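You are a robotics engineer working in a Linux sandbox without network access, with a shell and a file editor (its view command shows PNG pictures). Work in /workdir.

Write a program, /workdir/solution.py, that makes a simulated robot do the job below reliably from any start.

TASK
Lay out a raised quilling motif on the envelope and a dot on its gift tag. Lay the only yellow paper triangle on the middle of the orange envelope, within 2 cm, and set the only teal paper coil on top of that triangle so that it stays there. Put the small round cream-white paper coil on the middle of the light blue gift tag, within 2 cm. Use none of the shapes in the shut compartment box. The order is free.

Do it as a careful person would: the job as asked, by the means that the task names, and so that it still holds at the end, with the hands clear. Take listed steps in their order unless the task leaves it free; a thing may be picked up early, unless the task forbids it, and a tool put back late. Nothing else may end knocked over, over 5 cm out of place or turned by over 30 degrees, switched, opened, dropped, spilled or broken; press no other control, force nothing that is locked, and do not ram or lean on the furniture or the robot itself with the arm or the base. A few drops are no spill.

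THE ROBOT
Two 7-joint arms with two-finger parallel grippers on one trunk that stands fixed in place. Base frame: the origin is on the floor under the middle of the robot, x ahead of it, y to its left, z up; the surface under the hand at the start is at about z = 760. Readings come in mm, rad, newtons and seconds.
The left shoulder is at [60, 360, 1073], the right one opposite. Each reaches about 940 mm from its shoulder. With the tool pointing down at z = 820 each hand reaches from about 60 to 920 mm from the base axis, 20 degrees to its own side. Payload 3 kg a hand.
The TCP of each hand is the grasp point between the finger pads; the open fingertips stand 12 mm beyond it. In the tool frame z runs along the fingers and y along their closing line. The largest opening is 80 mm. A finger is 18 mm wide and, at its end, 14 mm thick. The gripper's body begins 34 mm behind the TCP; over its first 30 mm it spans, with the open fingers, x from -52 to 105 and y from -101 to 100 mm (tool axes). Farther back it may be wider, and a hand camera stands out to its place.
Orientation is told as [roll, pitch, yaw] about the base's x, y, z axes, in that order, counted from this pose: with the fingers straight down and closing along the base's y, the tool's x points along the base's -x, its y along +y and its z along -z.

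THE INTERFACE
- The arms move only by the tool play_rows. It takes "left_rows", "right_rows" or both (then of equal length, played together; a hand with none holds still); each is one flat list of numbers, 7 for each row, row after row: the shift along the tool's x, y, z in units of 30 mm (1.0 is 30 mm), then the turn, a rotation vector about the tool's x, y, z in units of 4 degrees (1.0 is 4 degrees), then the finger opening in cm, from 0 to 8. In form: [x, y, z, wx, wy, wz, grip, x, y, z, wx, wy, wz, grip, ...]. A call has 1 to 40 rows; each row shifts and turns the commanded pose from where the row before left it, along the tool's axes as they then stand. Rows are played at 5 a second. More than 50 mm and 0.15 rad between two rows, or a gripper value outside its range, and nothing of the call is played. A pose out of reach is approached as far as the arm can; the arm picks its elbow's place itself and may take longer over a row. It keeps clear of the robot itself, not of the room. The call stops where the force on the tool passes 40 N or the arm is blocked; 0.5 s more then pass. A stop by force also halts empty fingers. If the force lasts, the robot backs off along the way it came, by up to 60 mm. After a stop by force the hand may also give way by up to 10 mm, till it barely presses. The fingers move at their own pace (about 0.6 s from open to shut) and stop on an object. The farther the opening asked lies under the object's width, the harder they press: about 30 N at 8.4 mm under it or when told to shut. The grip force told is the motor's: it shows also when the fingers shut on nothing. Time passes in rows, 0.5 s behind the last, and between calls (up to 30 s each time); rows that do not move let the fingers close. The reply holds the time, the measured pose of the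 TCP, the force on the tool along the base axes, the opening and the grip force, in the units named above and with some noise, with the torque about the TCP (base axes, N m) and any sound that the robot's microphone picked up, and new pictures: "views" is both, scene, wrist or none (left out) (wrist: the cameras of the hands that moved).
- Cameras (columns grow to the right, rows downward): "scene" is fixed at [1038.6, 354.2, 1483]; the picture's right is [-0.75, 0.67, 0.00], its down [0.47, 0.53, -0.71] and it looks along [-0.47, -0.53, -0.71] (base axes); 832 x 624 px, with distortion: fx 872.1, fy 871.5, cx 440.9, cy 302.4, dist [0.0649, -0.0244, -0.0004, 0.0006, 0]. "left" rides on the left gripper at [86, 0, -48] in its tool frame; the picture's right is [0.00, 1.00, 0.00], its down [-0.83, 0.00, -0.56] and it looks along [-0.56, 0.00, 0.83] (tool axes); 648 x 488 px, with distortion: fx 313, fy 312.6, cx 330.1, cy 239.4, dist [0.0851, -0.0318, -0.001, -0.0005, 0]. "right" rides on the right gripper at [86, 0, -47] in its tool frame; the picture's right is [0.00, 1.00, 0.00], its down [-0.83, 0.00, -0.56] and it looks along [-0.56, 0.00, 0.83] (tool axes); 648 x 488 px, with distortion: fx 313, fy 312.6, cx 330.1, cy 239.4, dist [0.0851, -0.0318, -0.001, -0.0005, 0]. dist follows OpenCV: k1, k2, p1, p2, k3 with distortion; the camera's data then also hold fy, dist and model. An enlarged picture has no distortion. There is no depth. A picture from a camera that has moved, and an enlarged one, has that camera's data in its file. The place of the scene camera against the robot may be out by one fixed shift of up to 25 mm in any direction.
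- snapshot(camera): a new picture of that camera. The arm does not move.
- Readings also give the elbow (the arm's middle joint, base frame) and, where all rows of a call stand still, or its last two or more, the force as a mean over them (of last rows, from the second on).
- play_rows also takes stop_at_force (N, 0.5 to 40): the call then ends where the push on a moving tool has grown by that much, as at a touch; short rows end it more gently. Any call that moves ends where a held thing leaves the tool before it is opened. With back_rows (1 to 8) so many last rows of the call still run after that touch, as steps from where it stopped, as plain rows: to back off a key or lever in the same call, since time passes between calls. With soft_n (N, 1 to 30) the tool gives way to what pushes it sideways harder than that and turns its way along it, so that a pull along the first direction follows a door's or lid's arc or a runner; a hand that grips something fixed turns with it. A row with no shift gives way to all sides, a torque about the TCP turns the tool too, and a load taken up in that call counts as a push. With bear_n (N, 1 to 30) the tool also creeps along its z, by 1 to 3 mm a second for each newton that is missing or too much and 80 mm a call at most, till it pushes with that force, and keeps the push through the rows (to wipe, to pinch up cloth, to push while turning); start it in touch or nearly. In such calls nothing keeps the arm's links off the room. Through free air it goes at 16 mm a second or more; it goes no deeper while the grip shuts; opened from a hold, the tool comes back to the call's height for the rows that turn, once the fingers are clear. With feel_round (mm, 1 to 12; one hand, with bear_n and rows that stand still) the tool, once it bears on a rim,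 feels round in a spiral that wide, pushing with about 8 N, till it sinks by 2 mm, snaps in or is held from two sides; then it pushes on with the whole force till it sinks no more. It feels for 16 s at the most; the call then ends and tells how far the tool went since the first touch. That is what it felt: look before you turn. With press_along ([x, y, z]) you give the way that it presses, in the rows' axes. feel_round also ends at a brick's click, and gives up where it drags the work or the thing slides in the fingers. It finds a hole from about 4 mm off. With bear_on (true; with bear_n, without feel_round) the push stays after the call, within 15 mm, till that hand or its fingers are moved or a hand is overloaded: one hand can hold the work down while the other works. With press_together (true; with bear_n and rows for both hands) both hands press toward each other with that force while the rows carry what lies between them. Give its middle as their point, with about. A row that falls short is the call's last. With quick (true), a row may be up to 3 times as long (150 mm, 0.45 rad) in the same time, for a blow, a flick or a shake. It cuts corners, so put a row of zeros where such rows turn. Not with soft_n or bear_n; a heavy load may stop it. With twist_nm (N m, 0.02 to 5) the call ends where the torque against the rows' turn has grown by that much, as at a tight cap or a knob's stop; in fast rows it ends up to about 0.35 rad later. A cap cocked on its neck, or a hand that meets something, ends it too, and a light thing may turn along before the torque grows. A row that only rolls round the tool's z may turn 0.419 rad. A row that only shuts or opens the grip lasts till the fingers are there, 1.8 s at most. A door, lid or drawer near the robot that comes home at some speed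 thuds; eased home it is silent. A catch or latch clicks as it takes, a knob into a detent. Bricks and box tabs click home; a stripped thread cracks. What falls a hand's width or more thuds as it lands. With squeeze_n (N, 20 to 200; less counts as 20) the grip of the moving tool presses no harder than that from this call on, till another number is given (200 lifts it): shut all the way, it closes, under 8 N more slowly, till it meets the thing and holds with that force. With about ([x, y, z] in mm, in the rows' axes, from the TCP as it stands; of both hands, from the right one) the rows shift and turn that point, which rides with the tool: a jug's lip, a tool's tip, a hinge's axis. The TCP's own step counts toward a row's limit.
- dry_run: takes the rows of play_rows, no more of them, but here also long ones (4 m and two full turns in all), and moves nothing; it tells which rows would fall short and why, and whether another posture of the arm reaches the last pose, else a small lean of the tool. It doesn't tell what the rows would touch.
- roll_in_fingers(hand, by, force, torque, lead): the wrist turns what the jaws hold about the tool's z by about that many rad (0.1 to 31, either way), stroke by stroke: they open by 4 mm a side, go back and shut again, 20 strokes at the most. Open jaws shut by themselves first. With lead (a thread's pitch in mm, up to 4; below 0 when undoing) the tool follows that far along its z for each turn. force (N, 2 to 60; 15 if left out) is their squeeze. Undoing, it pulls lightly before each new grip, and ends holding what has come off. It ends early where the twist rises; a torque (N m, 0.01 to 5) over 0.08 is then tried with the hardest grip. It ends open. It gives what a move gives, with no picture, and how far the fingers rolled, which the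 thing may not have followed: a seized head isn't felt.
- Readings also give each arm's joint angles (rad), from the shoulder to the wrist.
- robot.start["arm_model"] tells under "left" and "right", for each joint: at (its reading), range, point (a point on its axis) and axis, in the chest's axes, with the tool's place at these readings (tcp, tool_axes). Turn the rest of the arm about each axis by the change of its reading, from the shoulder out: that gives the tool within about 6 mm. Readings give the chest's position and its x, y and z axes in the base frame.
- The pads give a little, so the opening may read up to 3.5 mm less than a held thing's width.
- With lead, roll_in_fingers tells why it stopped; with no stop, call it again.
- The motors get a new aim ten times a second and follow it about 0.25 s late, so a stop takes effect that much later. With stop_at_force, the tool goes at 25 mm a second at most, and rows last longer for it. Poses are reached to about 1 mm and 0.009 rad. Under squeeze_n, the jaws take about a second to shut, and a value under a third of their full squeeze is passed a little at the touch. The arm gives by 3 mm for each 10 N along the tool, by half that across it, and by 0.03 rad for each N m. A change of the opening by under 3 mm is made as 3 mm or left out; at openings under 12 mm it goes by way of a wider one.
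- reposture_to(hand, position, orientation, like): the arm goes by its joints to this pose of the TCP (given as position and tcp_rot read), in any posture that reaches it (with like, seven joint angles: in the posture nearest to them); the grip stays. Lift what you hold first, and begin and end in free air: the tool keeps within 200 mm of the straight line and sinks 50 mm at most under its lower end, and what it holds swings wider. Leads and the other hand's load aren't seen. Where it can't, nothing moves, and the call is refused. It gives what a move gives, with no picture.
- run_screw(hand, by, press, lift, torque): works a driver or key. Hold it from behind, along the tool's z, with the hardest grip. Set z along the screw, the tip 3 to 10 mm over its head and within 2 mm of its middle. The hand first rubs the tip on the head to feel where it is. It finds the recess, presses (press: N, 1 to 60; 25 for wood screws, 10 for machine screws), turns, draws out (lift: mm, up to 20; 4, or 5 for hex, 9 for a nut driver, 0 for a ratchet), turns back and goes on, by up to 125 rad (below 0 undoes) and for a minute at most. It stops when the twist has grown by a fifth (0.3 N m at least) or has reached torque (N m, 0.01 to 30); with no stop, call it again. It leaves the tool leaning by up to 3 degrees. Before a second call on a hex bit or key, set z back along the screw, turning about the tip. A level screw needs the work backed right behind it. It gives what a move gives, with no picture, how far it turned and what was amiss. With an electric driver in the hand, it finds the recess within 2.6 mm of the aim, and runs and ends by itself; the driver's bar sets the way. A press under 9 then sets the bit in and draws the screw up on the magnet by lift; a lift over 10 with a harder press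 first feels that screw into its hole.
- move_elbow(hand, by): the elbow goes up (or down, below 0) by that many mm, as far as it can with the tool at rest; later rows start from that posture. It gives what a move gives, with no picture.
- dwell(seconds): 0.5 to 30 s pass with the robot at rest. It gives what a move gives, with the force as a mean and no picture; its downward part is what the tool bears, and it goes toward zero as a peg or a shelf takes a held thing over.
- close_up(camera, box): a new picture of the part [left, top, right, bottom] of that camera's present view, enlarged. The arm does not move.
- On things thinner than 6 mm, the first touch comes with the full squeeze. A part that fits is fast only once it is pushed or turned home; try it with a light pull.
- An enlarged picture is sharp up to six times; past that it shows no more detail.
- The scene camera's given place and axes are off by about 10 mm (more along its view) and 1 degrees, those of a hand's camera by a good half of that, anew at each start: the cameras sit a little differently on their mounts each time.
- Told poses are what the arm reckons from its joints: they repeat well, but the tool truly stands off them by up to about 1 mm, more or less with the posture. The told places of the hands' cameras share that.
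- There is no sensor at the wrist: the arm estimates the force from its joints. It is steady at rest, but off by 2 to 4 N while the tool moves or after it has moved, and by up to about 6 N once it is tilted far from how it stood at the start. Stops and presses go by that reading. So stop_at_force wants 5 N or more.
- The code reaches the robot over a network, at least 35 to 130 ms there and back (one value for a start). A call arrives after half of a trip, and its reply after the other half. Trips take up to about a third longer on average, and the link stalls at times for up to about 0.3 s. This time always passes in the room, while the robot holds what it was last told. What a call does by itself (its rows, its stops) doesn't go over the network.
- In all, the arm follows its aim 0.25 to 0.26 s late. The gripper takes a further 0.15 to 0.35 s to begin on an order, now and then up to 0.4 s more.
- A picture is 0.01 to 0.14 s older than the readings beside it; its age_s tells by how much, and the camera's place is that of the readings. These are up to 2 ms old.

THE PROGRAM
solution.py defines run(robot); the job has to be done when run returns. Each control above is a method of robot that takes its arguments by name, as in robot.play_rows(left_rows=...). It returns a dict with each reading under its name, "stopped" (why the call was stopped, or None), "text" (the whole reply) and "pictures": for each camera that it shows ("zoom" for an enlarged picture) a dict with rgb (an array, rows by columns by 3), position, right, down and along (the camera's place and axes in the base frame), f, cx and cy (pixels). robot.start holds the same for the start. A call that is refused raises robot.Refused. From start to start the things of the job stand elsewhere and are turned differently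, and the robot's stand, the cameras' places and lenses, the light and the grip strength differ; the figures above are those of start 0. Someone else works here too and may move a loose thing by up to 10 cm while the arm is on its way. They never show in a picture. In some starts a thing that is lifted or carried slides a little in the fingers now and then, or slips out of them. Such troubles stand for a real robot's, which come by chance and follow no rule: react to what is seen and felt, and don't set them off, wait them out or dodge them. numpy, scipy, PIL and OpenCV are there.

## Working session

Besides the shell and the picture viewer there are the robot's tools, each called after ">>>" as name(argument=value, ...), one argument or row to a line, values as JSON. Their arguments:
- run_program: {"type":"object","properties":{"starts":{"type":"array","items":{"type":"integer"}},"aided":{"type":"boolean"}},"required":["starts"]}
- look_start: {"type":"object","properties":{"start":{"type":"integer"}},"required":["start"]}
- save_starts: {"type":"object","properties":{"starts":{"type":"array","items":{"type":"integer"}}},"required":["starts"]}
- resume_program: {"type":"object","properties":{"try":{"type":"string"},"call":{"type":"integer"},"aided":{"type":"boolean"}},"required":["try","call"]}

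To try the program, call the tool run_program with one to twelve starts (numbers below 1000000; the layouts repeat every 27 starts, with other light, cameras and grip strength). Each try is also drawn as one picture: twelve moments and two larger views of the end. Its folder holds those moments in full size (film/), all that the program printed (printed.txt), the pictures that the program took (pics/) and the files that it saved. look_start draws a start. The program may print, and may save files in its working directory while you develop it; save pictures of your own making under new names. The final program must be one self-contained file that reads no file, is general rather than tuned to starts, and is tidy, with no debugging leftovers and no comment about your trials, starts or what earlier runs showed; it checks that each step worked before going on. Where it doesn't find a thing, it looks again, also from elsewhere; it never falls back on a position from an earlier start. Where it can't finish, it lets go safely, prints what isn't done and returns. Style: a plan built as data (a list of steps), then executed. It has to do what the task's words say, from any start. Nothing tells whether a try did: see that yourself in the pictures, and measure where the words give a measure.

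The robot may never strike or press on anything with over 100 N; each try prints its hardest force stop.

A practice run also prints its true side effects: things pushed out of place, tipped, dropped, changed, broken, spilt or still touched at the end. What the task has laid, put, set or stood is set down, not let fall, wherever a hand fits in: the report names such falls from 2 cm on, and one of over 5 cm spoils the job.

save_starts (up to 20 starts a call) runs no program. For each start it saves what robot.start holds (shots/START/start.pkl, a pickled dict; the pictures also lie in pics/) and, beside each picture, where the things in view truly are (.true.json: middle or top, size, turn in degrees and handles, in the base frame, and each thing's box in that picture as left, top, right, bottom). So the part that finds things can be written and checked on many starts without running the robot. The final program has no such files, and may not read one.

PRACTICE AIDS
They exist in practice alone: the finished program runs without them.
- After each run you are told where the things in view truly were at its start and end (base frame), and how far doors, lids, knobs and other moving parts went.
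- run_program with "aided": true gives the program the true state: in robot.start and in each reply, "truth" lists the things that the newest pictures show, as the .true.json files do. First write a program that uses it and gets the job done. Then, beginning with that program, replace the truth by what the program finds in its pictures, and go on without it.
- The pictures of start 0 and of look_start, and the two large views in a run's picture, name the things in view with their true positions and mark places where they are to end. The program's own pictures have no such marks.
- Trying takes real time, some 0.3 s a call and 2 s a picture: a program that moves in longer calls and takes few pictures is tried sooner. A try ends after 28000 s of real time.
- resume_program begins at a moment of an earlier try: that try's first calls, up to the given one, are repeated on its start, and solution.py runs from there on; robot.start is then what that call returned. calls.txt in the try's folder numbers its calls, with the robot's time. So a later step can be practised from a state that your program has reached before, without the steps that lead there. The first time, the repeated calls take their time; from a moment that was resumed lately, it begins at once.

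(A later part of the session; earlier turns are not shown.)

```bash
cd /workdir && cat solution.py | head -400
```

```text
"""Lays a raised quilling motif on an envelope and a dot on its gift tag.

The hand cameras find everything. Each is first calibrated on the piece that its hand
goes for. A piece is measured from above, pinched, carried low along a free route and set
down by touch; then the result is measured, and the step is done anew if it doesn't hold.
Lengths are in mm and angles in rad; places are in the robot's base frame.
"""
from contextlib import contextmanager
from dataclasses import dataclass, replace
from itertools import product
from typing import Callable

import cv2
import numpy as np
from scipy import ndimage
from scipy.optimize import least_squares
from scipy.spatial.transform import Rotation

TABLE = 760.0               # height of the table top
TIP = 12.4                  # the fingertips stand this far beyond the TCP
TIP_GAP = 1.1               # they stay this far above what a gripped piece lies on
PAD = (18.0, 14.0)          # width and thickness of a fingertip
PINCH = 3.0                 # the jaws are asked to close this much under a piece's width
SKIM = TABLE + 10           # height of a carried piece's underside where the way is free
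BERTH = 38.0                # the way counts as free this far from anything that lies about
CLEAR = TABLE + 47          # TCP height at which the fingers clear what lies on the table
HOVER = TABLE + 52          # TCP height for the last look at a piece
STUDY = TABLE + 75          # TCP height for a close look
LOOKOUT = TABLE + 240       # TCP height for an overview
SHOULDER = (60.0, 360.0)    # of the left arm; the right one is opposite
REACH = (250.0, 795.0)      # of the TCP from its shoulder, seen from above
ACROSS = 580.0              # the TCP goes no farther sideways from its shoulder
FOLDED = 500.0              # nearer to its shoulder, a hand meets the table too hard to feel for it
YAW_LIMIT = 1.65            # over a quarter turn, so that every closing line is on offer
RECOGNISED = 0.38           # ring score from which something counts as a coil
CONFIRMED = 0.27            # ring score that will do for a coil that is known to be there
GLARE = 238                 # pixel value from which a picture's colours wash out
ATTEMPTS = 8                # for one step
ROUNDS = 4                  # through the whole plan

# Places (x, y on the hand's own side, yaw) from which a hand looks over the table.
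LOOKOUTS = [(370, 200, 0), (600, 200, 0), (560, 0, 0), (480, 430, 0),
            (640, 120, -1.1), (640, 260, 1.1), (320, 60, 0)]
PARK = (450, 450)


@dataclass(frozen=True)
class Thing:
    """likeness maps (lightness, redness, yellowness) to a score that is high on the thing."""
    name: str
    shape: str
    size: tuple
    height: float
    likeness: Callable


TRIANGLE = Thing('yellow triangle', 'triangle', (13, 18), 5.0,
                 lambda light, red, yellow: yellow - np.abs(red + 0.02))
TEAL = Thing('teal coil', 'coil', (8, 8), 5.0,
             lambda light, red, yellow: -red - 0.7 * np.abs(yellow))
CREAM = Thing('cream coil', 'coil', (7, 7), 5.0,
              lambda light, red, yellow: light - 1.6 * np.hypot(red + 0.01, yellow - 0.05))
ENVELOPE = Thing('orange envelope', 'sheet', (86, 195), 1.0,
                 lambda light, red, yellow: np.minimum(red, yellow + 0.05) * (yellow < 0.6))
TAG = Thing('light blue tag', 'sheet', (55, 90), 0.3,
            lambda light, red, yellow: (-yellow - 0.5 * red) * (np.abs(red + 0.11) < 0.15))


@dataclass(frozen=True)
class Step:
    """The piece is to lie on the base, at most `within` from its middle."""
    piece: Thing
    base: Thing
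    within: float


PLAN = [Step(CREAM, TAG, within=12),
        Step(TRIANGLE, ENVELOPE, within=14),
        Step(TEAL, TRIANGLE, within=2.8)]


class Setback(Exception):
    """Something went wrong that another attempt may mend."""


class Impasse(Setback):
    """A setback that another attempt at the same step won't mend."""


@dataclass
class Sighting:
    """Where a thing is: its middle, the height of its underside and its corner points."""
    xy: np.ndarray
    floor: float
    outline: np.ndarray
    tipped: bool = False    # a coil that lies on its side


@dataclass
class Grip:
    """TCP place and yaw for taking a piece, and the piece's width between the jaws."""
    xy: np.ndarray
    yaw: float
    width: float


@dataclass
class Load:
    """A held piece."""
    piece: Thing
    offset: np.ndarray      # of its middle, along the tool's x and y
    hang: float             # depth of its underside under the TCP
    refuge: np.ndarray      # where it can be put back
    room: Callable          # tells the free room along its way


def distance(a, b):
    return float(np.linalg.norm(np.subtract(a[:2], b[:2])))


def bearing(a, b):
    return np.arctan2(b[1] - a[1], b[0] - a[0])


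def heading(yaw):
    return np.array([np.cos(yaw), np.sin(yaw)])


def tool_axes(roll, pitch, yaw):
    return Rotation.from_euler('xyz', [roll, pitch, yaw]).as_matrix() @ np.diag([-1.0, 1.0, -1.0])


# ---------------------------------------------------------------- pictures

def log_colours(rgb):
    """Lightness, redness and yellowness; the last two don't change with exposure or shade."""
    red, green, blue = np.moveaxis(np.log(np.asarray(rgb, np.float32) + 3), -1, 0)
    return np.stack([(red + green + blue) / 3, red - green, green - blue])


def colour_cast(pictures):
    """The bare table's hue in a camera's overviews; all colours are counted from it."""
    _, red, yellow = np.mean([np.median(log_colours(picture['rgb'][40:280]), axis=(1, 2))
                              for picture in pictures], axis=0)
    return np.float32([0, red, yellow])[:, None, None]


@dataclass
class View:
    """A hand camera's picture with the tool's pose and the camera's mounting error."""
    picture: dict
    tcp: np.ndarray
    axes: np.ndarray
    mount: np.ndarray
    cast: np.ndarray

    @property
    def origin(self):
        return np.asarray(self.picture['position']) + self.axes @ self.mount[:3]

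    def project(self, points):
        """Pixels (column, row) at which the points show."""
        camera = self.picture
        turn = Rotation.from_rotvec(self.axes @ self.mount[3:]).as_matrix()
        frame = turn @ np.column_stack([camera['right'], camera['down'], camera['along']])
        local = (np.asarray(points, float) - self.origin) @ frame
        depth = np.maximum(local[..., 2], 1e-3)
        x = np.clip(local[..., 0] / depth, -1.4, 1.4)
        y = np.clip(local[..., 1] / depth, -1.1, 1.1)
        if camera.get('dist') is not None:
            k1, k2, p1, p2, k3 = camera['dist']
            r2 = x * x + y * y
            gain = 1 + r2 * (k1 + r2 * (k2 + r2 * k3))
            x, y = (x * gain + 2 * p1 * x * y + p2 * (r2 + 2 * x * x),
                    y * gain + 2 * p2 * x * y + p1 * (r2 + 2 * y * y))
        return np.stack([camera['cx'] + camera['f'] * x,
                         camera['cy'] + camera.get('fy', camera['f']) * y], -1)

    def relevel(self, xy, z, new_z):
        """Where the line of sight through (xy, z) is at the height new_z."""
        origin = self.origin
        return origin[:2] + (xy - origin[:2]) * (origin[2] - new_z) / (origin[2] - z)


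class Map:
    """A square part of a view, laid flat on the level plane at height z."""

    def __init__(self, view, centre, half, step, z, past_fingers=False):
        count = int(half / step)
        self.step, self.cast = step, view.cast
        self.xy = centre[:2] + step * np.dstack(np.mgrid[-count:count + 1, -count:count + 1])
        pixels = view.project(np.dstack([self.xy, np.full(self.xy.shape[:2], z)])).astype(np.float32)
        rgb = view.picture['rgb'].astype(np.float32)
        self.rgb = cv2.remap(rgb, pixels, None, cv2.INTER_LINEAR, borderMode=cv2.BORDER_REPLICATE)
        rows, columns = rgb.shape[:2]
        if not past_fingers:
            rows = min(rows, view.project(view.tcp + view.axes @ [PAD[0] / 2 + 4, 0, TIP + 4])[1])
        self.seen = (pixels >= 0).all(-1) & (pixels < [columns - 1, rows - 1]).all(-1)

    def colours(self, blur):
        return log_colours(cv2.GaussianBlur(self.rgb, (0, 0), blur / self.step)) - self.cast

    def backdrop(self, width):
        """The colours without the things that are small against that width."""
        rgb = cv2.medianBlur(self.rgb.astype(np.uint8), int(width / self.step) | 1)
        return log_colours(rgb) - self.cast

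    def cells(self, xy):
        return np.round((xy - self.xy[0, 0]) / self.step).astype(np.int32)


def without_specks(mask, cells):
    return cv2.morphologyEx(mask.astype(np.uint8), cv2.MORPH_OPEN, np.ones((cells, cells), np.uint8))


def grown(mask, cells):
    return cv2.dilate(mask.astype(np.uint8), np.ones((2 * cells + 1,) * 2, np.uint8)) > 0


def find_spots(view, piece):
    """(cost, xy) of the spots in a wide view that have the piece's colour and size."""
    flat = Map(view, view.tcp, 1.6 * (view.origin[2] - TABLE), 1.0, TABLE + piece.height / 2)
    colours = flat.colours(0.9)
    score = piece.likeness(*colours) - np.maximum(piece.likeness(*flat.backdrop(35)), 0)
    labels, _ = ndimage.label((score > 0.16) & flat.seen)
    spots = []
    for label, box in enumerate(ndimage.find_objects(labels), 1):
        blob = labels[box] == label
        peak = score[box][blob].max()
        core = blob & (score[box] > 0.45 * peak)
        if peak < 0.22 or not 12 <= core.sum() <= 500:
            continue
        points = flat.xy[box][core]
        size = 4 * np.sqrt(np.maximum(np.linalg.eigvalsh(np.cov(points.T)), 0.01))
        misfit = np.abs(np.log(size / np.add(piece.size, [0, 1])))
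        if misfit[0] > 0.55 or misfit[1] > 0.65:
            continue
        around = tuple(slice(max(span.start - 18, 0), span.stop + 18) for span in box)
        ring = flat.seen[around] & ~grown(labels[around] == label, 4)
        ground = colours[(slice(None), *around)][:, ring]
        if ground.size == 0:
            continue
        unrest = np.percentile(np.abs(ground - np.median(ground, axis=1, keepdims=True)), 70, axis=1)
        cost = 2 * misfit.sum() + 4 * unrest.sum() + 3 * max(0.4 - peak, 0)
        if piece is CREAM:
            _, red, yellow = np.median(colours[(slice(None), *box)][:, core], axis=1)
            if yellow < -0.08:
                continue
            cost += 10 * np.hypot(red + 0.01, yellow - 0.05)
        spots.append((cost, points.mean(0)))
    return spots


def find_sheets(view, sheet):
    """(cost, Sighting, is it wholly in view) of the patches in a wide view that may be the sheet.

    The light's hue varies over the table, so the patches are cut out at several levels.
    """
    flat = Map(view, view.tcp, 1.6 * (view.origin[2] - TABLE), 1.5, TABLE + sheet.height)
    score = sheet.likeness(*flat.colours(1.2))
    if sheet is TAG:    # under a lamp its hue washes out, while its blue fills the camera's range
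        score = np.maximum(score, (flat.rgb[..., 2] - GLARE) / 50)
    border = ~ndimage.binary_erosion(flat.seen, iterations=3)
    found = []
    for level in np.arange(0.06, 0.3, 0.03):
        labels, _ = ndimage.label(without_specks((score > level) & flat.seen, 5))
        areas = np.bincount(labels.ravel()) * flat.step ** 2
        for label in 1 + np.flatnonzero(np.abs(areas[1:] / np.prod(sheet.size) - 0.8) < 0.65):
            patch = labels == label
            ring = grown(patch, 6) & ~grown(patch, 2) & flat.seen
            if not ring.any() or np.median(score[patch]) - np.median(score[ring]) < 0.13:
                continue
            rectangle = cv2.minAreaRect(flat.xy[patch].astype(np.float32))
            size = np.sort(rectangle[1]) + flat.step
            misfit, fill = np.abs(np.log(size / sheet.size)).max(), areas[label] / size.prod()
            whole = not (patch & border).any()
            if not whole or (misfit < 0.22 and fill > 0.75):
                sighting = Sighting(np.array(rectangle[0]), TABLE, cv2.boxPoints(rectangle))
                found.append((misfit + 1 - fill + (0 if whole else 1), sighting, whole))
    found.sort(key=lambda entry: entry[0])
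    return [entry for index, entry in enumerate(found)
            if all(distance(entry[1].xy, better[1].xy) > sheet.size[0] for better in found[:index])]


def rough_places(view, thing):
    """(cost, xy) of whatever may be the thing in a wide view, the likeliest first."""
    if thing.shape == 'sheet':
        places = [(cost, sighting.xy) for cost, sighting, _ in find_sheets(view, thing)]
    else:
        places = find_spots(view, thing)
    return sorted(places, key=lambda place: place[0])


def measure_coil(view, coil, near, half, floor, least_score):
    """Finds the point that the edges of the coil's turns run round."""
    flat = Map(view, near, half, 0.12, floor + coil.height, past_fingers=True)
    light = flat.colours(0.09)[0]
    slope = (cv2.Sobel(light, -1, 0, 1) + 1j * cv2.Sobel(light, -1, 1, 0)) / (8 * flat.step)
    edges = slope ** 2 / ((np.abs(slope) + 1e-6) * (np.abs(slope) + 0.15)) * flat.seen
    radius = coil.size[0] / 2
    count = int((radius + 0.3) / flat.step)
    arm = np.tensordot([1, 1j], np.mgrid[-count:count + 1, -count:count + 1] * flat.step, 1)
    disc = (np.abs(arm) > 0.7) & (np.abs(arm) < radius + 0.3)
    rings = disc * np.exp(2j * np.angle(arm)) / disc.sum()
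    score = sum(cv2.filter2D(np.float32(part(edges)), -1, np.float32(part(rings)))
                for part in (np.real, np.imag))
    light, red, yellow = flat.colours(1.2)
    if coil is CREAM:
        score *= (np.abs(red) < 0.13) & (np.abs(yellow - 0.1) < 0.19)
    else:
        score *= coil.likeness(light, red, yellow) > 0.3
    best = np.unravel_index(np.argmax(score), score.shape)
    if score[best] < least_score:
        return None
    rim = radius * heading(np.linspace(0, 2 * np.pi, 72, endpoint=False)).T
    return Sighting(flat.xy[best], floor, flat.xy[best] + rim)


def measure_footprint(view, piece, near, half, floor):
    """The footprint is what the silhouette covers at the piece's foot and at its top alike."""
    inside = True
    for z in (floor, floor + piece.height):
        flat = Map(view, near, half, 0.15, z, past_fingers=True)
        colours = flat.colours(0.25)
        score = piece.likeness(*colours)
        mask = without_specks((score > 0.22 + max(np.median(score), 0)) & flat.seen, 3)
        if not mask.any():
            return None
        under_coil = without_specks(TEAL.likeness(*colours) > 0.25, 3)
        labels, _ = ndimage.label(grown(mask | under_coil, 5))
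        mask &= labels == 1 + np.argmax(np.bincount(labels[mask > 0])[1:])
        hull = cv2.fillConvexPoly(np.zeros_like(mask), cv2.convexHull(cv2.findNonZero(mask)), 1)
        inside = inside & (hull > 0)
    points = flat.xy[inside]
    if not 0.42 < len(points) * flat.step ** 2 / np.prod(piece.size) < 1.1:
        return None
    outline = cv2.convexHull(points.astype(np.float32))[:, 0]
    widths = np.ptp(outline @ heading(np.radians(np.arange(0, 180, 3))), axis=0)
    if np.abs(np.log([widths.min() / piece.size[0], widths.max() / piece.size[1]])).max() > 0.33:
        return None
    return Sighting(points.mean(0), floor, outline)


def measure(view, piece, near, half, floor, least_score=CONFIRMED):
    """Measures a loose piece in an enlarged view, given the height of its underside."""
    if piece.shape == 'triangle':
        return measure_footprint(view, piece, near, half, floor)
    return measure_coil(view, piece, near, half, floor, least_score)


def floor_at(view, xy):
    """Height of the bare table or of the envelope, whichever is at that place."""
    ground = Map(view, xy, 18, 0.5, TABLE, past_fingers=True)
    on_envelope = np.mean(ENVELOPE.likeness(*ground.colours(0.5)) > 0.15) > 0.3
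    return TABLE + ENVELOPE.height * on_envelope


def examine(view, piece, near, half):
    """Measures a loose piece in a steep, enlarged view, and makes out what it lies on."""
    floor = floor_at(view, near)
    found = measure(view, piece, near, half, floor, RECOGNISED)
    triangle = found and piece.shape == 'coil' and measure(view, TRIANGLE, found.xy, 24, floor)
    if triangle:
        raised = view.relevel(found.xy, floor + piece.height, floor + TRIANGLE.height + piece.height)
        if cv2.pointPolygonTest(triangle.outline, tuple(map(float, raised)), True) > -0.3:
            return Sighting(raised, floor + TRIANGLE.height, found.outline + raised - found.xy)
    return found


def measure_tipped(view, coil, near):
    """Measures a coil from straight above, if it lies on its side."""
    floor = floor_at(view, near)
    found = measure_footprint(view, replace(coil, size=(6, 9)), near, 12, floor + 1.5)
    if found is None or grip_at(found, axis_of(found) + np.pi / 2, 0).width > coil.height + 1.5:
        return None
    face = measure_coil(view, coil, found.xy, 7, floor, RECOGNISED)
    return None if face else replace(found, floor=floor, tipped=True)


def axis_of(found):
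    """The yaw of a tipped coil's axis, along which it is narrowest."""
    yaws = np.radians(np.arange(-90, 90))
    return yaws[np.argmin(np.ptp(found.outline @ heading(yaws), axis=0))]


def free_room(view, centre, half, known):
    """Returns a function that tells how far places are from whatever lies on the table.

    Sheets don't count, nor do the `known` (Thing, Sighting) pairs; what is out of view does.
    From close by, the hand's own shadows call for more slack in lightness.
    """
    step, slack, margin = (0.5, 1.7, 2) if view.tcp[2] < STUDY + 50 else (1.5, 1.0, 4)
    flat = Map(view, centre, half, step, TABLE + 3)
    colours = flat.colours(step)
    light, red, yellow = colours - flat.backdrop(70)
    tinted = (np.hypot(red, yellow) > 0.1) & (np.hypot(*colours[1:]) > 0.12)
    odd = tinted | (light > 0.2 * slack) | (light < -0.4 * slack)
    harmless = np.zeros(odd.shape, np.uint8)
    for sheet in (ENVELOPE, TAG):
        like = sheet.likeness(*colours) > 0.12
```

```bash
cd /workdir && for s in 2012 2014; do echo == $s; cat runs/087_start$s/printed.txt; ls runs/087_start$s; ls runs/087_start$s/pics | tr '\n' ' '; echo; done; cat dev/sheet2.py
```

```text
== 2012
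Checked: the yellow triangle lies 56 mm from the middle of the orange envelope.
Done: the motif is on the envelope and the dot is on the tag.
calls.txt
film
film.png
pics
printed.txt
solution.py
000_left.json 000_left.png 000_right.json 000_right.png 000_scene.json 000_scene.png 004_left.json 004_left.png 006_left.json 006_left.png 010_right.json 010_right.png 013_right.json 013_right.png 016_zoom.json 016_zoom.png 018_zoom.json 018_zoom.png 021_zoom.json 021_zoom.png 023_zoom.json 023_zoom.png 026_zoom.json 026_zoom.png 028_zoom.json 028_zoom.png 031_zoom.json 031_zoom.png 033_right.json 033_right.png 036_right.json 036_right.png 038_right.json 038_right.png 042_zoom.json 042_zoom.png 059_zoom.json 059_zoom.png 061_right.json 061_right.png 065_zoom.json 065_zoom.png 068_zoom.json 068_zoom.png 070_zoom.json 070_zoom.png 073_zoom.json 073_zoom.png 075_zoom.json 075_zoom.png 078_zoom.json 078_zoom.png 080_zoom.json 080_zoom.png 082_left.json 082_left.png 085_left.json 085_left.png 087_left.json 087_left.png 091_zoom.json 091_zoom.png 112_zoom.json 112_zoom.png 114_right.json 114_right.png 117_zoom.json 117_zoom.png 119_right.json 119_right.png 121_zoom.json 121_zoom.png 123_right.json 123_right.png 125_right.json 125_right.png 128_right.json 128_right.png 131_zoom.json 131_zoom.png 147_zoom.json 147_zoom.png 149_right.json 149_right.png 151_zoom.json 151_zoom.png 154_zoom.json 154_zoom.png 156_right.json 156_right.png 158_right.json 158_right.png 161_zoom.json 161_zoom.png 172_zoom.json 172_zoom.png 173_zoom.json 173_zoom.png 176_zoom.json 176_zoom.png 182_zoom.json 182_zoom.png 184_zoom.json 184_zoom.png 186_zoom.json 186_zoom.png 188_right.json 188_right.png 190_zoom.json 190_zoom.png 192_right.json 192_right.png 194_zoom.json 194_zoom.png 197_zoom.json 197_zoom.png 
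== 2014
Setback: the fingers did not close on the teal coil.
Checked: the teal coil lies 222 mm from the middle of the yellow triangle.
Done: the motif is on the envelope and the dot is on the tag.
calls.txt
film
film.png
pics
printed.txt
solution.py
000_left.json 000_left.png 000_right.json 000_right.png 000_scene.json 000_scene.png 004_left.json 004_left.png 006_left.json 006_left.png 010_right.json 010_right.png 013_right.json 013_right.png 016_zoom.json 016_zoom.png 018_zoom.json 018_zoom.png 020_zoom.json 020_zoom.png 023_zoom.json 023_zoom.png 025_zoom.json 025_zoom.png 028_zoom.json 028_zoom.png 030_zoom.json 030_zoom.png 033_right.json 033_right.png 035_right.json 035_right.png 038_right.json 038_right.png 042_zoom.json 042_zoom.png 059_zoom.json 059_zoom.png 061_right.json 061_right.png 066_zoom.json 066_zoom.png 069_zoom.json 069_zoom.png 071_zoom.json 071_zoom.png 073_zoom.json 073_zoom.png 076_left.json 076_left.png 078_left.json 078_left.png 081_zoom.json 081_zoom.png 083_zoom.json 083_zoom.png 085_zoom.json 085_zoom.png 088_zoom.json 088_zoom.png 090_zoom.json 090_zoom.png 092_zoom.json 092_zoom.png 095_zoom.json 095_zoom.png 097_left.json 097_left.png 099_left.json 099_left.png 102_left.json 102_left.png 105_zoom.json 105_zoom.png 126_zoom.json 126_zoom.png 128_left.json 128_left.png 130_zoom.json 130_zoom.png 132_zoom.json 132_zoom.png 136_left.json 136_left.png 138_left.json 138_left.png 141_zoom.json 141_zoom.png 150_zoom.json 150_zoom.png 153_zoom.json 153_zoom.png 155_left.json 155_left.png 176_zoom.json 176_zoom.png 185_zoom.json 185_zoom.png 194_zoom.json 194_zoom.png 197_zoom.json 197_zoom.png 199_zoom.json 199_zoom.png 201_zoom.json 201_zoom.png 203_zoom.json 203_zoom.png 205_zoom.json 205_zoom.png 208_zoom.json 208_zoom.png 210_left.json 210_left.png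 212_left.json 212_left.png 215_zoom.json 215_zoom.png 225_zoom.json 225_zoom.png 226_zoom.json 226_zoom.png 229_zoom.json 229_zoom.png 235_zoom.json 235_zoom.png 237_zoom.json 237_zoom.png 241_zoom.json 241_zoom.png 243_right.json 243_right.png 247_zoom.json 247_zoom.png 249_left.json 249_left.png 251_zoom.json 251_zoom.png 253_zoom.json 253_zoom.png 
import sys,glob
from PIL import Image, ImageDraw
items=[a.split(':') for a in sys.argv[1:]]
o=Image.new('RGB',(4*380,((len(items)+3)//4)*286))
for i,(d,n) in enumerate(items):
    f=glob.glob(f'/workdir/runs/{d}/pics/{int(n):03d}_*.png')[0]
    m=Image.open(f).convert('RGB').resize((380,286)); ImageDraw.Draw(m).text((4,4),d+' '+f.split('/')[-1],fill='red'); o.paste(m,((i%4)*380,(i//4)*286))
o.save('/tmp/a.png')
```

```bash
cd /workdir && sed -n 400,1056p solution.py | head -c 29500
```

```text
        like = sheet.likeness(*colours) > 0.12
        harmless |= like & grown(without_specks(like, int(20 / step)), int(15 / step))
    for thing, found in known:
        silhouette = np.vstack([view.relevel(found.outline, z, TABLE + 3)
                                for z in (found.floor, found.floor + thing.height)])
        hull = cv2.convexHull(flat.cells(silhouette)[:, ::-1].copy())
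        covered = cv2.fillConvexPoly(np.zeros_like(harmless), hull, 1)
        harmless |= covered if thing.shape == 'sheet' else grown(covered, margin)
    odd &= ~grown(harmless, int(1 / step) + 1)
    clutter = without_specks(odd, int(1.5 / step) + 1) | ~flat.seen
    room = cv2.distanceTransform(1 - clutter, cv2.DIST_L2, 5) * step
    return lambda places: room[tuple(np.clip(flat.cells(places), 0, len(room) - 1).T)]


def grip_at(found, yaw, shift):
    """The grip across the piece at that yaw, `shift` ahead of its middle."""
    ahead, across = heading(yaw), heading(yaw + np.pi / 2)
    extent = (found.outline - found.xy) @ across
    middle = (extent.max() + extent.min()) / 2
    return Grip(found.xy + shift * ahead + middle * across, yaw, np.ptp(extent))


def jaw_gap(width):
    return width + 12


def choose_grip(view, piece, found, failed_yaws):
    """(yaw, shift) of a grip that the piece can't turn out of, with room for the fingers."""
    room = free_room(view, found.xy, 48, [(piece, found)])
    options = []
    for yaw in np.linspace(-YAW_LIMIT, YAW_LIMIT, 67):
        if grip_at(found, yaw, 0).width > min(grip_at(found, yaw + turn, 0).width
                                              for turn in np.linspace(-0.2, 0.2, 9)) + 0.06:
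            continue
        for shift in (0, -3, 3, -5.5, 5.5):
            grip = grip_at(found, yaw, shift)
            side = np.linspace(grip.width / 2 + 1, jaw_gap(grip.width) / 2 + PAD[1], 20)
            ahead, across = np.meshgrid(np.linspace(-PAD[0] / 2, PAD[0] / 2, 19), np.r_[side, -side])
            under = grip.xy + np.outer(ahead, heading(yaw)) + np.outer(across, heading(yaw + np.pi / 2))
            clearance = np.minimum(room(under), 9)
            merit = clearance.min() - 20 * np.mean(clearance == 0) - 0.8 * abs(yaw) - 0.6 * abs(shift)
            merit -= 4 * sum(abs(yaw - failed) < 0.35 for failed in failed_yaws)
            options.append((merit, yaw, shift))
    if not options:
        raise Setback(f'the {piece.name} offers no sound grip')
    return max(options)[1:]


def choose_route(room, reachable, start, end):
    """Legs (goal, is the way to it free) of the straight or bent route with the least clutter."""
    aside = heading(bearing(start, end) + np.pi / 2)
    routes = []
    for share, bend in product((0.5, 0.2, 0.8), (0, -25, 25, -50, 50, -75, 75)):
        corner = reachable(start + share * (end - start) + bend * aside)
        legs, cost = [], abs(bend) / 4
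        for first, last in ((start, corner), (corner, end)):
            points = np.linspace(first, last, int(distance(first, last) / 8) + 2)
            roomy = room(points) > BERTH
            free = roomy[:-1] & roomy[1:]
            changes = np.append(free[:-1] != free[1:], True)
            legs += zip(points[1:][changes], free[changes])
            cost += 0 if free.all() else 40 + distance(first, last) * np.mean(~free)
        routes.append((cost, legs))
    return min(routes, key=lambda route: route[0])[1]


def fit_mount(views, points):
    """The mounting error (shift, turn) under which all views put a piece at the same place.

    Also returns that place and the largest disagreement that is left.
    """
    pixels = [view.project(point) for view, point in zip(views, points)]
    height = points[0][2]

    def misses(guess):
        place = np.append(guess[6:], height)
        return np.concatenate([(replace(view, mount=guess[:6]).project(place) - pixel)
                               * np.linalg.norm(place - view.origin) / view.picture['f']
                               for view, pixel in zip(views, pixels)])

    spread = np.array([6, 6, 6, 0.012, 0.012, 0.012])
    fit = least_squares(lambda guess: np.append(misses(guess) / 0.2, guess[:6] / spread),
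                        np.append(views[0].mount, points[0][:2]), x_scale=np.append(spread, [6, 6]))
    return fit.x[:6], fit.x[6:], np.abs(misses(fit.x)).max()


# ---------------------------------------------------------------- a hand

class Hand:
    """One arm with its gripper and camera. The tool always points straight down."""

    def __init__(self, robot, side):
        self.robot, self.side = robot, side
        self.sign = 1 if side == 'left' else -1
        self.shoulder = np.array(SHOULDER) * [1, self.sign]
        self.reading = robot.start
        self.aim, self.aim_axes = self.position, self.axes
        self.opening = 80.0
        self.load = None
        self.mount = np.zeros(6)
        self.calibrated = False
        self.cast = None
        self.last_view = None
        self.tip = TIP

    @property
    def position(self):
        return np.array(self.reading[f'{self.side}_position'], float)

    @property
    def axes(self):
        return tool_axes(*self.reading[f'{self.side}_tcp_rot'])

    @property
    def width(self):
        return self.reading[f'{self.side}_gripper_width']

    def reachable(self, xy):
        """The place nearest to xy that the TCP reaches."""
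        arm = np.asarray(xy[:2], float) - self.shoulder
        arm[1] = np.clip(arm[1], -ACROSS, ACROSS)
        length = np.linalg.norm(arm)
        return self.shoulder + arm * np.clip(length, *REACH) / length

    def shortfall(self, xy):
        return distance(xy, self.reachable(xy))

    def holds(self):
        return self.width > self.opening + 0.7 and self.reading[f'{self.side}_gripper_force'] > 1

    def play(self, target, axes, step, rest, **options):
        """Plays a straight move and `rest` still rows; returns why it was stopped, or None."""
        shift = target - self.aim
        turn = Rotation.from_matrix(self.aim_axes.T @ axes).as_rotvec()
        count = int(max(np.linalg.norm(shift) / step, np.linalg.norm(turn) / 0.1)) + 1
        rows, jaws = [], self.opening / 10
        for index in range(count):
            frame = self.aim_axes @ Rotation.from_rotvec(turn * index / count).as_matrix()
            rows.append([*(frame.T @ shift / count / 30), *(np.degrees(turn / count) / 4), jaws])
        rows += [[0] * 6 + [jaws]] * rest
        stopped = None
        while rows and not stopped:
            batch, rows = rows[:40], rows[40:]
            self.reading = self.robot.play_rows(**{f'{self.side}_rows': np.ravel(batch).tolist()},
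                                                views='none', **options)
            stopped = self.reading['stopped']
        error = self.position - target
        if stopped or np.linalg.norm(error) > 1.3:
            self.aim, self.aim_axes = self.position, self.axes
        else:
            self.aim, self.aim_axes = target + error / 2, axes
        if self.load and not self.holds():
            self.recheck_load()
        return stopped

    def recheck_load(self):
        """Lets the fingers settle; if the piece is gone, opens them so that nothing rides along."""
        load, self.load = self.load, None
        self.set_jaws(self.opening)
        if not self.holds():
            self.set_jaws(jaw_gap(load.piece.size[0]))
            raise Setback(f'the {load.piece.name} slipped out of the fingers')
        self.load = load

    def move(self, xy=None, z=None, yaw=None, step=30.0):
        """Goes in a straight line, and makes sure that it arrives."""
        target = np.array([*(self.aim[:2] if xy is None else xy[:2]), self.aim[2] if z is None else z])
        axes = self.aim_axes if yaw is None else tool_axes(0, 0, yaw)
        for _ in range(3):
            stopped = self.play(target, axes, step, rest=2)
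            if stopped:
                raise Setback(f'the {self.side} hand was stopped: {stopped}')
            askew = Rotation.from_matrix(self.axes.T @ axes).magnitude()
            if np.linalg.norm(self.position - target) < 1.5 and askew < 0.03:
                return
        if np.linalg.norm(self.position - target) > 4 or askew > 0.06:
            raise Setback(f'the {self.side} hand does not reach {np.round(target)}')

    def rise(self, z=CLEAR):
        if self.position[2] < z - 2:
            self.move(z=z, step=8)

    def travel(self, xy, z, yaw=0.0):
        self.rise()
        self.move(self.reachable(xy), z, yaw)

    def park(self):
        place = np.array(PARK) * [1, self.sign]
        if distance(self.position, place) > 10:
            self.rise(STUDY)
            self.move(place, LOOKOUT, 0.0)

    def poise(self, grip):
        self.set_jaws(jaw_gap(grip.width))
        self.travel(grip.xy, HOVER, grip.yaw)

    def carry(self, xy):
        """Takes the held piece to xy, close above the table wherever the way is free."""
        for goal, free in choose_route(self.load.room, self.reachable, self.aim[:2], self.reachable(xy)):
            height = SKIM + self.load.hang if free else CLEAR
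            if abs(self.aim[2] - height) > 1.5:
                self.move(z=height, step=6)
            self.move(goal, height, 0.0, step=15)

    def set_jaws(self, opening):
        """Waits till the fingers have that opening or press on something."""
        self.opening = float(np.clip(opening, 0, 80))
        for _ in range(3):
            self.play(self.aim, self.aim_axes, 1, rest=3, squeeze_n=20)
            if self.holds() or abs(self.width - self.opening) < 1.5:
                return

    def creep(self, lowest, leeway=5.2):
        """Goes slowly down to that TCP height; returns the height of a contact on the way, or None.

        The force reading is coarse, so a stop over `leeway` above `lowest` has to repeat to count.
        """
        before = np.inf
        while self.play(np.append(self.aim[:2], lowest), self.aim_axes, 0.5, rest=1, stop_at_force=5):
            height = self.position[2]
            if height < lowest + leeway or height > before - 0.7:
                return height
            before = height
        return None

    def touch_down(self, expected):
        """Creeps to a contact that is expected at that TCP height; returns its height."""
        height = self.creep(expected - 6, leeway=7.2)
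        if height is None:
            raise Setback(f'the {self.side} hand felt nothing under it')
        return height

    def view(self, picture):
        return View(picture, self.position, self.axes, self.mount, self.cast)

    def look(self):
        self.last_view = self.view(self.robot.snapshot(camera=self.side)['pictures'][self.side])
        return self.last_view

    def look_at(self, point, half):
        """An enlarged view that reaches `half` mm to each side of the point."""
        lens = replace(self.last_view, mount=self.mount)
        point = lens.tcp + lens.axes @ self.axes.T @ (np.asarray(point) - self.position)
        size = np.array(lens.picture['rgb'].shape[1::-1])
        reach = max(lens.picture['f'] * half / np.linalg.norm(point - lens.origin), size[0] / 12)
        reach = np.minimum(reach * size / size[0], size / 2)
        middle = np.clip(lens.project(point), reach, size - reach)
        box = [int(edge) for edge in (*(middle - reach), *(middle + reach))]
        return self.view(self.robot.close_up(camera=self.side, box=box)['pictures']['zoom'])

    def look_down(self, xy):
        """An enlarged view from nearly straight above, with the fingers off to the hand's own side."""
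        yaw = 1.3 * self.sign
        self.travel(xy + 66 * heading(yaw), STUDY, yaw)
        return self.look_at([*xy, TABLE + 5], 34)


# ---------------------------------------------------------------- the job

class Job:
    def __init__(self, robot):
        self.hands = [Hand(robot, 'left'), Hand(robot, 'right')]
        self.places = {}        # where each thing was last seen or let go
        self.released = {}      # where the fingers last were at each piece
        self.laid = set()       # pieces that were set down and have not been found wanting since
        self.approved = {}      # where each piece lay when its step was last seen to hold
        self.undone = {step: 'it was not begun' for step in PLAN}

    def use(self, hand):
        """Makes room for the hand."""
        for other in self.hands:
            if other is not hand:
                other.park()
        return hand

    def hand_for(self, *places):
        """The hand that reaches the first place and, as far as it can, the others too."""
        def effort(hand):
            return (max(hand.shortfall(places[0]) - 4, 0),
                    max(max(hand.shortfall(place) - 10, 0) for place in places),
                    sum(distance(place, hand.shoulder) for place in places))
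        return min(self.hands, key=effort)

    # Finding things

    def overview(self, hand, x, y, yaw):
        self.use(hand).travel((x, y * hand.sign), LOOKOUT, yaw * hand.sign)
        return hand.look()

    def survey(self):
        """Notes roughly where the things of the plan are."""
        views = []
        for hand in self.hands:
            overviews = [self.overview(hand, *lookout) for lookout in LOOKOUTS[:2]]
            hand.cast = colour_cast([view.picture for view in overviews])
            views += [replace(view, cast=hand.cast) for view in overviews]
        for thing in {thing for step in PLAN for thing in (step.piece, step.base)}:
            places = [place for view in views for place in rough_places(view, thing)]
            if places:
                self.places[thing] = min(places, key=lambda place: place[0])[1]

    def leads(self, thing, partner):
        """Yields (place, yaw to look from): the last known place, then what a search turns up."""
        last = self.places.get(thing)
        hands = self.hands
        if last is not None:
            yield last, 0.0
            hand = self.hand_for(last, *partner)
            self.use(hand).travel(last + [20, 0], TABLE + 170)
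            for _, place in rough_places(hand.look(), thing)[:2]:
                yield place, 0.0
            hands = sorted(hands, key=lambda other: other is not hand)
        for lookouts in (LOOKOUTS[:3], LOOKOUTS[3:]):
            for hand in hands:
                for x, y, yaw in lookouts:
                    for _, place in rough_places(self.overview(hand, x, y, yaw), thing)[:2]:
                        yield place, yaw * hand.sign
        if last is not None:
            yield from ((last, yaw) for yaw in (-1.3, 1.3))

    def locate(self, thing, goal=None):
        """Returns the hand that has looked and what it measured; `goal` guides the choice of hand."""
        partner = [] if goal is None else [goal]
        tried = []
        for place, yaw in self.leads(thing, partner):
            repeats = sum(distance(place, xy) < 12 and abs(yaw - turn) < 0.5 for xy, turn in tried)
            if repeats > 1:
                continue
            tried.append((place, yaw))
            hand = self.hand_for(place, *partner)
            if hand.shortfall(place) > 60:
                continue
            study = self.study_sheet if thing.shape == 'sheet' else self.study_piece
            found = study(self.use(hand), thing, place, yaw)
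            if found:
                self.places[thing] = found.xy
                return hand, found
        self.places.pop(thing, None)
        raise Impasse(f'the {thing.name} is nowhere to be seen')

    def study_sheet(self, hand, sheet, place, yaw):
        for _ in range(2):
            hand.travel(place - 30 * heading(yaw), TABLE + 170, yaw)
            found = [entry for entry in find_sheets(hand.look(), sheet)
                     if distance(entry[1].xy, place) < 160]
            if not found:
                return None
            _, sighting, whole = min(found, key=lambda entry: entry[0])
            if whole:
                return sighting
            place = sighting.xy
        return None

    def study_piece(self, hand, piece, place, yaw):
        hand.travel(place + 35 * heading(yaw), STUDY, yaw)
        half = 30 if hand.calibrated else 42
        found = examine(hand.look_at([*place, TABLE + piece.height], half), piece, place, half)
        if not hand.calibrated:
            return found and self.calibrate(hand, piece, found)
        handled = piece in self.released and distance(place, self.released[piece]) < 120
        if piece.shape == 'coil' and handled and not (found and piece in self.laid):
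            return self.study_fallen(hand, piece, found.xy if found else place) or found
        return found

    def study_fallen(self, hand, coil, place):
        """A fallen coil may lie on its side, or on a corner of the triangle; two more views tell."""
        view = hand.look_down(place)
        found = measure_tipped(view, coil, place) or examine(view, coil, place, 24)
        if found is None or found.tipped:
            return found
        floor = floor_at(view, found.xy)
        hand.move(hand.reachable(found.xy), HOVER)
        view = hand.look_at([*found.xy, floor + coil.height], 24)
        aslant = [measure(view, coil, found.xy, 10, floor + lift) for lift in (0, TRIANGLE.height)]
        return min(filter(None, aslant), key=lambda seen: distance(seen.xy, found.xy), default=found)

    def calibrate(self, hand, piece, found):
        """Views the piece from several poses to learn how the camera sits on the hand.

        Where a pose shows too little, a steeper view with less shade takes its place.
        """
        poses = [((35, 0), STUDY, 0), ((0, 0), HOVER, 0.9), ((0, 0), HOVER, 0), ((0, 0), HOVER, -0.9),
                 ((0, 35), STUDY + 50, 0), ((35, 0), STUDY, 0)]
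        views, points = [], []
        for offset, z, yaw in poses:
            for place, height in ((found.xy + offset, z), (found.xy + 35 * heading(yaw), STUDY)):
                hand.travel(place, height, yaw)
                view = hand.look_at([*found.xy, found.floor + piece.height], 34)
                seen = measure(view, piece, found.xy, 34, found.floor)
                if seen:
                    break
            else:
                return None
            views.append(view)
            points.append([*seen.xy, found.floor + piece.height])
        mount, xy, disagreement = fit_mount(views, points)
        if disagreement > 0.9:
            return None
        hand.mount, hand.calibrated = mount, True
        return examine(replace(view, mount=mount), piece, xy, 24)

    # Moving things

    def scout(self, hand, start, end, known):
        """Looks across the way that a piece is to take; returns the free room there."""
        middle = (start + end) / 2
        yaw = 0.7 * (bearing(start, end) % np.pi - np.pi / 2)
        hand.travel(middle - 30 * heading(yaw), LOOKOUT, yaw)
        return free_room(hand.look(), middle, distance(start, end) / 2 + 110, known)

    @contextmanager
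    def handling(self, hand, piece):
        """Sees to it that the hand ends empty, and notes where the piece is left."""
        try:
            yield
        finally:
            if hand.load:
                self.put_back(hand)
            self.places[piece] = self.released[piece] = hand.position[:2]

    def pick(self, hand, piece, found, room, failed_yaws):
        """Chooses a grip, takes a last look from above it and pinches the piece."""
        hand.travel(found.xy + [20, 0], STUDY)
        yaw, shift = choose_grip(hand.look(), piece, found, failed_yaws)
        hand.poise(grip_at(found, yaw, shift))
        view = hand.look_at([*found.xy, found.floor + piece.height], 24)
        seen = measure(view, piece, found.xy, 24, found.floor)
        if seen is None:    # it may only lean away, or lie in the hand's shadow
            seen = measure(hand.look_down(found.xy), piece, found.xy, 24, found.floor)
            hand.poise(grip_at(found, yaw, shift))
        if seen is None or distance(seen.xy, found.xy) > 3:
            raise Setback(f'the {piece.name} is no longer where it was')
        failed_yaws.append(yaw)
        self.pinch(hand, piece, seen, grip_at(seen, yaw, shift), room)
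        failed_yaws.pop()

    def pinch(self, hand, piece, seen, grip, room):
        """Lowers the poised fingers round the piece and closes them."""
        if hand.shortfall(grip.xy) > 8:
            raise Setback(f'the {piece.name} is out of reach')
        self.laid.discard(piece)
        contact = seen.floor + hand.tip
        hand.move(grip.xy, contact + piece.height + 3, grip.yaw, step=6)
        if seen.floor < TABLE + TRIANGLE.height and distance(grip.xy, hand.shoulder) > FOLDED:
            height = hand.touch_down(contact)
        else:
            height = hand.creep(contact + TIP_GAP + 0.3)
        if height is not None:
            if height > contact + 3:
                raise Setback(f'a finger came down on something by the {piece.name}')
            hand.tip = height - seen.floor
            hand.move(grip.xy, height + TIP_GAP, step=2)
        hand.set_jaws(grip.width - PINCH)
        if not hand.holds() or hand.width > grip.width + 2.5:
            hand.set_jaws(jaw_gap(grip.width))
            raise Setback(f'the fingers did not close on the {piece.name}')
        offset = np.array([(seen.xy - hand.position[:2]) @ hand.axes[:2, 0],
                           (seen.xy - grip.xy) @ hand.axes[:2, 1]])
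        hand.load = Load(piece, offset, hand.position[2] - seen.floor, seen.xy, room)

    def let_go(self, hand):
        """Eases the pressure on a piece that has been set down, opens and lifts the fingers off it."""
        piece, hand.load = hand.load.piece, None
        hand.move(z=hand.position[2] + 0.8)
        hand.set_jaws(jaw_gap(hand.width))
        self.laid.add(piece)
        hand.rise()

    def set_on_level(self, hand, xy, floor):
        """Carries the held piece to xy and sets it down on the table or a sheet."""
        load = hand.load
        hand.carry(xy - tool_axes(0, 0, 0)[:2, :2] @ load.offset)
        hand.move(z=floor + load.hang + 6.5, step=6)
        if hand.touch_down(floor + load.hang) > floor + load.hang + 4:
            raise Impasse(f'something lies where the {load.piece.name} is to go')
        self.let_go(hand)

    def set_on_piece(self, hand, base, target):
        """Comes down beside the base, slides over it and centres the held coil by sight."""
        load, top = hand.load, target.floor + base.height
        over = top + load.hang + 5
        beside = min(target.xy + [[0, 34], [0, -34]],
                     key=lambda place: distance(place, load.refuge) + 50 * hand.shortfall(place))
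        if distance(load.refuge, target.xy) < 34:
            load.refuge = beside
        hand.carry(beside)
        hand.move(z=over, step=6)
        seen = measure(hand.look_at([*target.xy, top], 28), base, target.xy, 28, target.floor)
        if seen is None or distance(seen.xy, target.xy) > 6:
            raise Setback(f'the {base.name} is no longer where it was')
        held = self.held_place(hand, hand.position[2] - load.hang)
        offset = hand.axes[:2, :2] @ load.offset if held is None else held - hand.position[:2]
        for _ in range(4):
            hand.move(seen.xy - offset, over, step=6)
            hand.touch_down(top + load.hang)
            held = self.held_place(hand, top)
            if held is None or distance(held, seen.xy) < 1.5:
                return self.let_go(hand)
            offset = held - hand.position[:2]
            hand.move(z=over, step=3)
        raise Setback(f'the {load.piece.name} could not be centred')

    def held_place(self, hand, floor):
        """Middle of the held piece, given the height of its underside; None if it can't be made out."""
        piece = hand.load.piece
        view = hand.look_at([*hand.position[:2], floor + piece.height / 2], 24)
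        seen = measure_footprint(view, piece, hand.position, 20, floor)
        return seen and seen.xy

    def set_aside(self, hand, place):
        """Sets the held piece down on a free spot short of the place; returns that spot."""
        inwards = bearing(place, hand.shoulder)
        spots = hand.reachable(place) + [depth * heading(inwards + turn)
                                         for depth, turn in product((30, 60), (0, -0.9, 0.9))]
        spot = spots[np.argmax(np.minimum(hand.load.room(spots), BERTH))]
        self.set_on_level(hand, spot, TABLE)
        return spot

    def put_back(self, hand):
        """Sets the held piece down at its refuge or, failing that, under the hand."""
        load = hand.load
        try:
            self.set_on_level(hand, load.refuge, TABLE)
        except Setback:
            if hand.load:
                hand.creep(TABLE + load.hang)
                self.let_go(hand)

    def tip_back(self, hand, coil, found):
        """Takes a coil that lies on its side into the open and tips it back onto its face.

        One that has tumbled off the triangle has its top at the end that points away from there.
        """
        room = self.scout(self.use(hand), found.xy, found.xy, known=[])
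        yaw = axis_of(found)
        end = 1 if (found.xy - self.places.get(TRIANGLE, hand.shoulder)) @ heading(yaw) > 0 else -1
        grip = min((grip_at(found, yaw, shift * end) for shift in (7.5, 4, 0)),
                   key=lambda grip: max(hand.shortfall(grip.xy), 6))
        with self.handling(hand, coil):
            hand.poise(grip)
            self.pinch(hand, coil, found, grip, room)
            spot = self.set_aside(hand, found.xy)
        for _ in range(4):
            found = measure_tipped(hand.look_down(spot), coil, spot)
            if found is None:
                return
            self.places[coil] = spot = found.xy
            self.topple(hand, coil, found, end)

    def topple(self, hand, coil, found, end):
        """Pushes at one end of a tipped coil with a rising stroke, so that it turns rather than slides."""
        yaw = axis_of(found)
        stroke = np.append(-end * heading(yaw), 0.6)
        contact = np.append(found.xy - stroke[:2] * (PAD[0] + coil.height) / 2, found.floor + hand.tip + 4)
        first, last = contact - 3 * stroke, contact + 8 * stroke
        hand.set_jaws(0)
        hand.travel(first, HOVER, yaw)
        hand.move(z=first[2] + 7, step=6)
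        if hand.creep(first[2]) is not None:
            raise Setback(f'a finger came down on something by the {coil.name}')
        hand.move(last, last[2], step=2)
        hand.rise()

    def carry_out(self, step, failed_yaws):
        """Moves the step's piece onto its base."""
        hand, found = self.locate(step.piece, self.places.get(step.base))
        if found.tipped:
            return self.tip_back(hand, step.piece, found)
        _, target = self.locate(step.base, found.xy)
        if distance(target.xy, self.approved.get(step.base, target.xy)) > 5:
            raise Impasse(f'the {step.base.name} has been moved since it was laid')
        known = [(step.piece, found), (step.base, target)]
        room = self.scout(self.use(hand), found.xy, hand.reachable(target.xy), known)
        with self.handling(hand, step.piece):
            self.pick(hand, step.piece, found, room, failed_yaws)
            if hand.shortfall(target.xy) > (step.within - 3 if step.base.shape == 'sheet' else 8):
                self.set_aside(hand, target.xy)     # for the other hand to take over
            elif step.base.shape == 'sheet':
                self.set_on_level(hand, target.xy, target.floor + step.base.height)
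            else:
                self.set_on_piece(hand, step.base, target)

    # Running the plan

    def fault(self, step):
        """What is still wrong with the step's result, or None."""
        if step.piece not in self.laid:
            return 'it has not been set down there'
        _, found = self.locate(step.piece, self.places.get(step.base))
        if found.tipped:
            return f'the {step.piece.name} lies on its side'
        _, base = self.locate(step.base, found.xy)
        off = distance(found.xy, base.xy)
        if off > step.within:
            return f'the {step.piece.name} lies {off:.0f} mm from the middle of the {step.base.name}'
        if found.floor < base.floor + step.base.height - 2:
            return f'the {step.piece.name} is not on top of the {step.base.name}'
        return None

    def perform(self, step):
        """Works on the step until its result is seen to hold; returns whether it held at once."""
        failed_yaws = []
        for attempt in range(ATTEMPTS + 1):
            try:
                fault = self.fault(step)
                if fault is None:
                    self.undone.pop(step, None)
                    self.approved[step.piece] = self.places[step.piece]
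                    return attempt == 0
                self.undone[step] = fault
                if step.piece in self.laid:
                    print(f'Checked: {fault}.')
                    self.laid.remove(step.piece)
                if attempt < ATTEMPTS:
                    self.carry_out(step, failed_yaws)
            except Setback as setback:
                print(f'Setback: {setback}.')
                self.undone[step] = str(setback)
                if isinstance(setback, Impasse):
                    break
        return False

    def execute(self):
        """Goes through the plan until, in one pass, every step is found to hold."""
    
```

```bash
cd /workdir && python3 dev/sheet2.py 087_start2014:132 087_start2014:141 087_start2014:150 087_start2014:153 087_start2014:176 087_start2014:185 087_start2014:194 087_start2014:197 087_start2014:199 087_start2014:215 087_start2014:225 087_start2014:253 && cp /tmp/a.png /tmp/b2014.png; awk 'NR>=138 && NR<=198' runs/087_start2014/calls.txt | cut -c1-210; echo; awk 'NR>=86 && NR<=150' runs/087_start2012/calls.txt | cut -c1-170; sed -n 1030,1056p solution.py
```

```text
138 242.1 s play_rows
139 243.3 s play_rows
140 244.5 s play_rows
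141 248.7 s play_rows
142 249.9 s play_rows
143 251.5 s play_rows
144 253.4 s play_rows
145 257.2 s play_rows
146 257.3 s close_up
147 259.8 s play_rows
148 263.6 s play_rows
149 265.8 s play_rows
150 269.6 s play_rows
151 272.0 s play_rows
152 273.8 s play_rows
153 277.6 s play_rows
154 277.7 s close_up
155 279.1 s play_rows
156 282.9 s play_rows
157 285.1 s play_rows
158 288.9 s play_rows
159 291.3 s play_rows
160 293.1 s play_rows
161 296.9 s play_rows
162 297.0 s close_up
163 300.8 s play_rows
164 300.9 s close_up
165 303.8 s play_rows
166 303.9 s close_up
167 306.6 s play_rows
168 306.7 s close_up
169 310.8 s play_rows
170 310.9 s close_up
171 312.8 s play_rows
172 312.9 s close_up
173 316.7 s play_rows
174 316.8 s close_up
175 319.6 s play_rows
176 319.6 s snapshot
177 322.1 s play_rows
178 322.2 s snapshot
179 324.3 s play_rows
180 326.1 s play_rows
181 326.1 s close_up
182 328.5 s play_rows
183 332.6 s play_rows
184 333.8 s play_rows
185 335.8 s play_rows
186 337.2 s play_rows
187 339.6 s play_rows
188 342.0 s play_rows
189 343.2 s play_rows
190 343.3 s close_up
191 343.5 s close_up
192 345.8 s play_rows
193 349.5 s play_rows
194 349.6 s close_up
195 350.9 s play_rows
196 352.6 s play_rows
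197 354.4 s play_rows
198 355.8 s play_rows

86 167.5 s play_rows
87 172.3 s play_rows
88 173.6 s play_rows
89 173.8 s close_up
90 175.7 s play_rows
91 175.9 s snapshot
92 178.1 s play_rows
93 178.2 s close_up
94 180.2 s play_rows
95 180.4 s snapshot
96 182.4 s play_rows
97 182.6 s close_up
98 184.6 s play_rows
99 184.8 s snapshot
100 186.6 s play_rows
101 186.7 s snapshot
102 189.0 s play_rows
103 189.1 s snapshot
104 190.9 s play_rows
105 192.3 s play_rows
106 192.4 s close_up
107 194.8 s play_rows
108 199.8 s play_rows
109 201.1 s play_rows
110 203.6 s play_rows
111 205.1 s play_rows
112 206.5 s play_rows
113 208.0 s play_rows
114 209.4 s play_rows
115 214.0 s play_rows
116 215.3 s play_rows
117 216.9 s play_rows
118 218.7 s play_rows
119 220.2 s play_rows
120 220.3 s close_up
121 222.4 s play_rows
122 222.5 s snapshot
123 224.7 s play_rows
124 224.9 s close_up
125 227.4 s play_rows
126 227.6 s close_up
127 230.6 s play_rows
128 230.7 s snapshot
129 233.6 s play_rows
130 233.8 s snapshot
131 235.5 s play_rows
132 236.9 s play_rows
133 237.1 s close_up
134 239.5 s play_rows
135 244.4 s play_rows
136 245.6 s play_rows
137 247.8 s play_rows
138 249.4 s play_rows
139 251.7 s play_rows
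140 253.9 s play_rows
141 255.1 s play_rows
142 255.3 s close_up
143 255.5 s close_up
144 257.9 s play_rows
145 261.8 s play_rows
146 261.9 s close_up
147 263.2 s play_rows
148 264.9 s play_rows
149 266.8 s play_rows
150 268.2 s play_rows
                    settled &= self.perform(step)
            if settled:
                return

    def withdraw(self):
        """Leaves both hands empty and clear of the table."""
        for hand in self.hands:
            try:
                if hand.load:
                    self.put_back(hand)
                hand.park()
            except (Setback, hand.robot.Refused) as trouble:
                print(f'The {hand.side} hand could not be parked: {trouble}.')


def run(robot):
    job = Job(robot)
    try:
        job.survey()
        job.execute()
    except (Setback, robot.Refused) as trouble:
        print(f'Had to stop: {trouble}.')
    job.withdraw()
    for step, reason in job.undone.items():
        print(f'Not done: {step.piece.name} on the {step.base.name}, as {reason}.')
    if not job.undone:
        print('Done: the motif is on the envelope and the dot is on the tag.')
```

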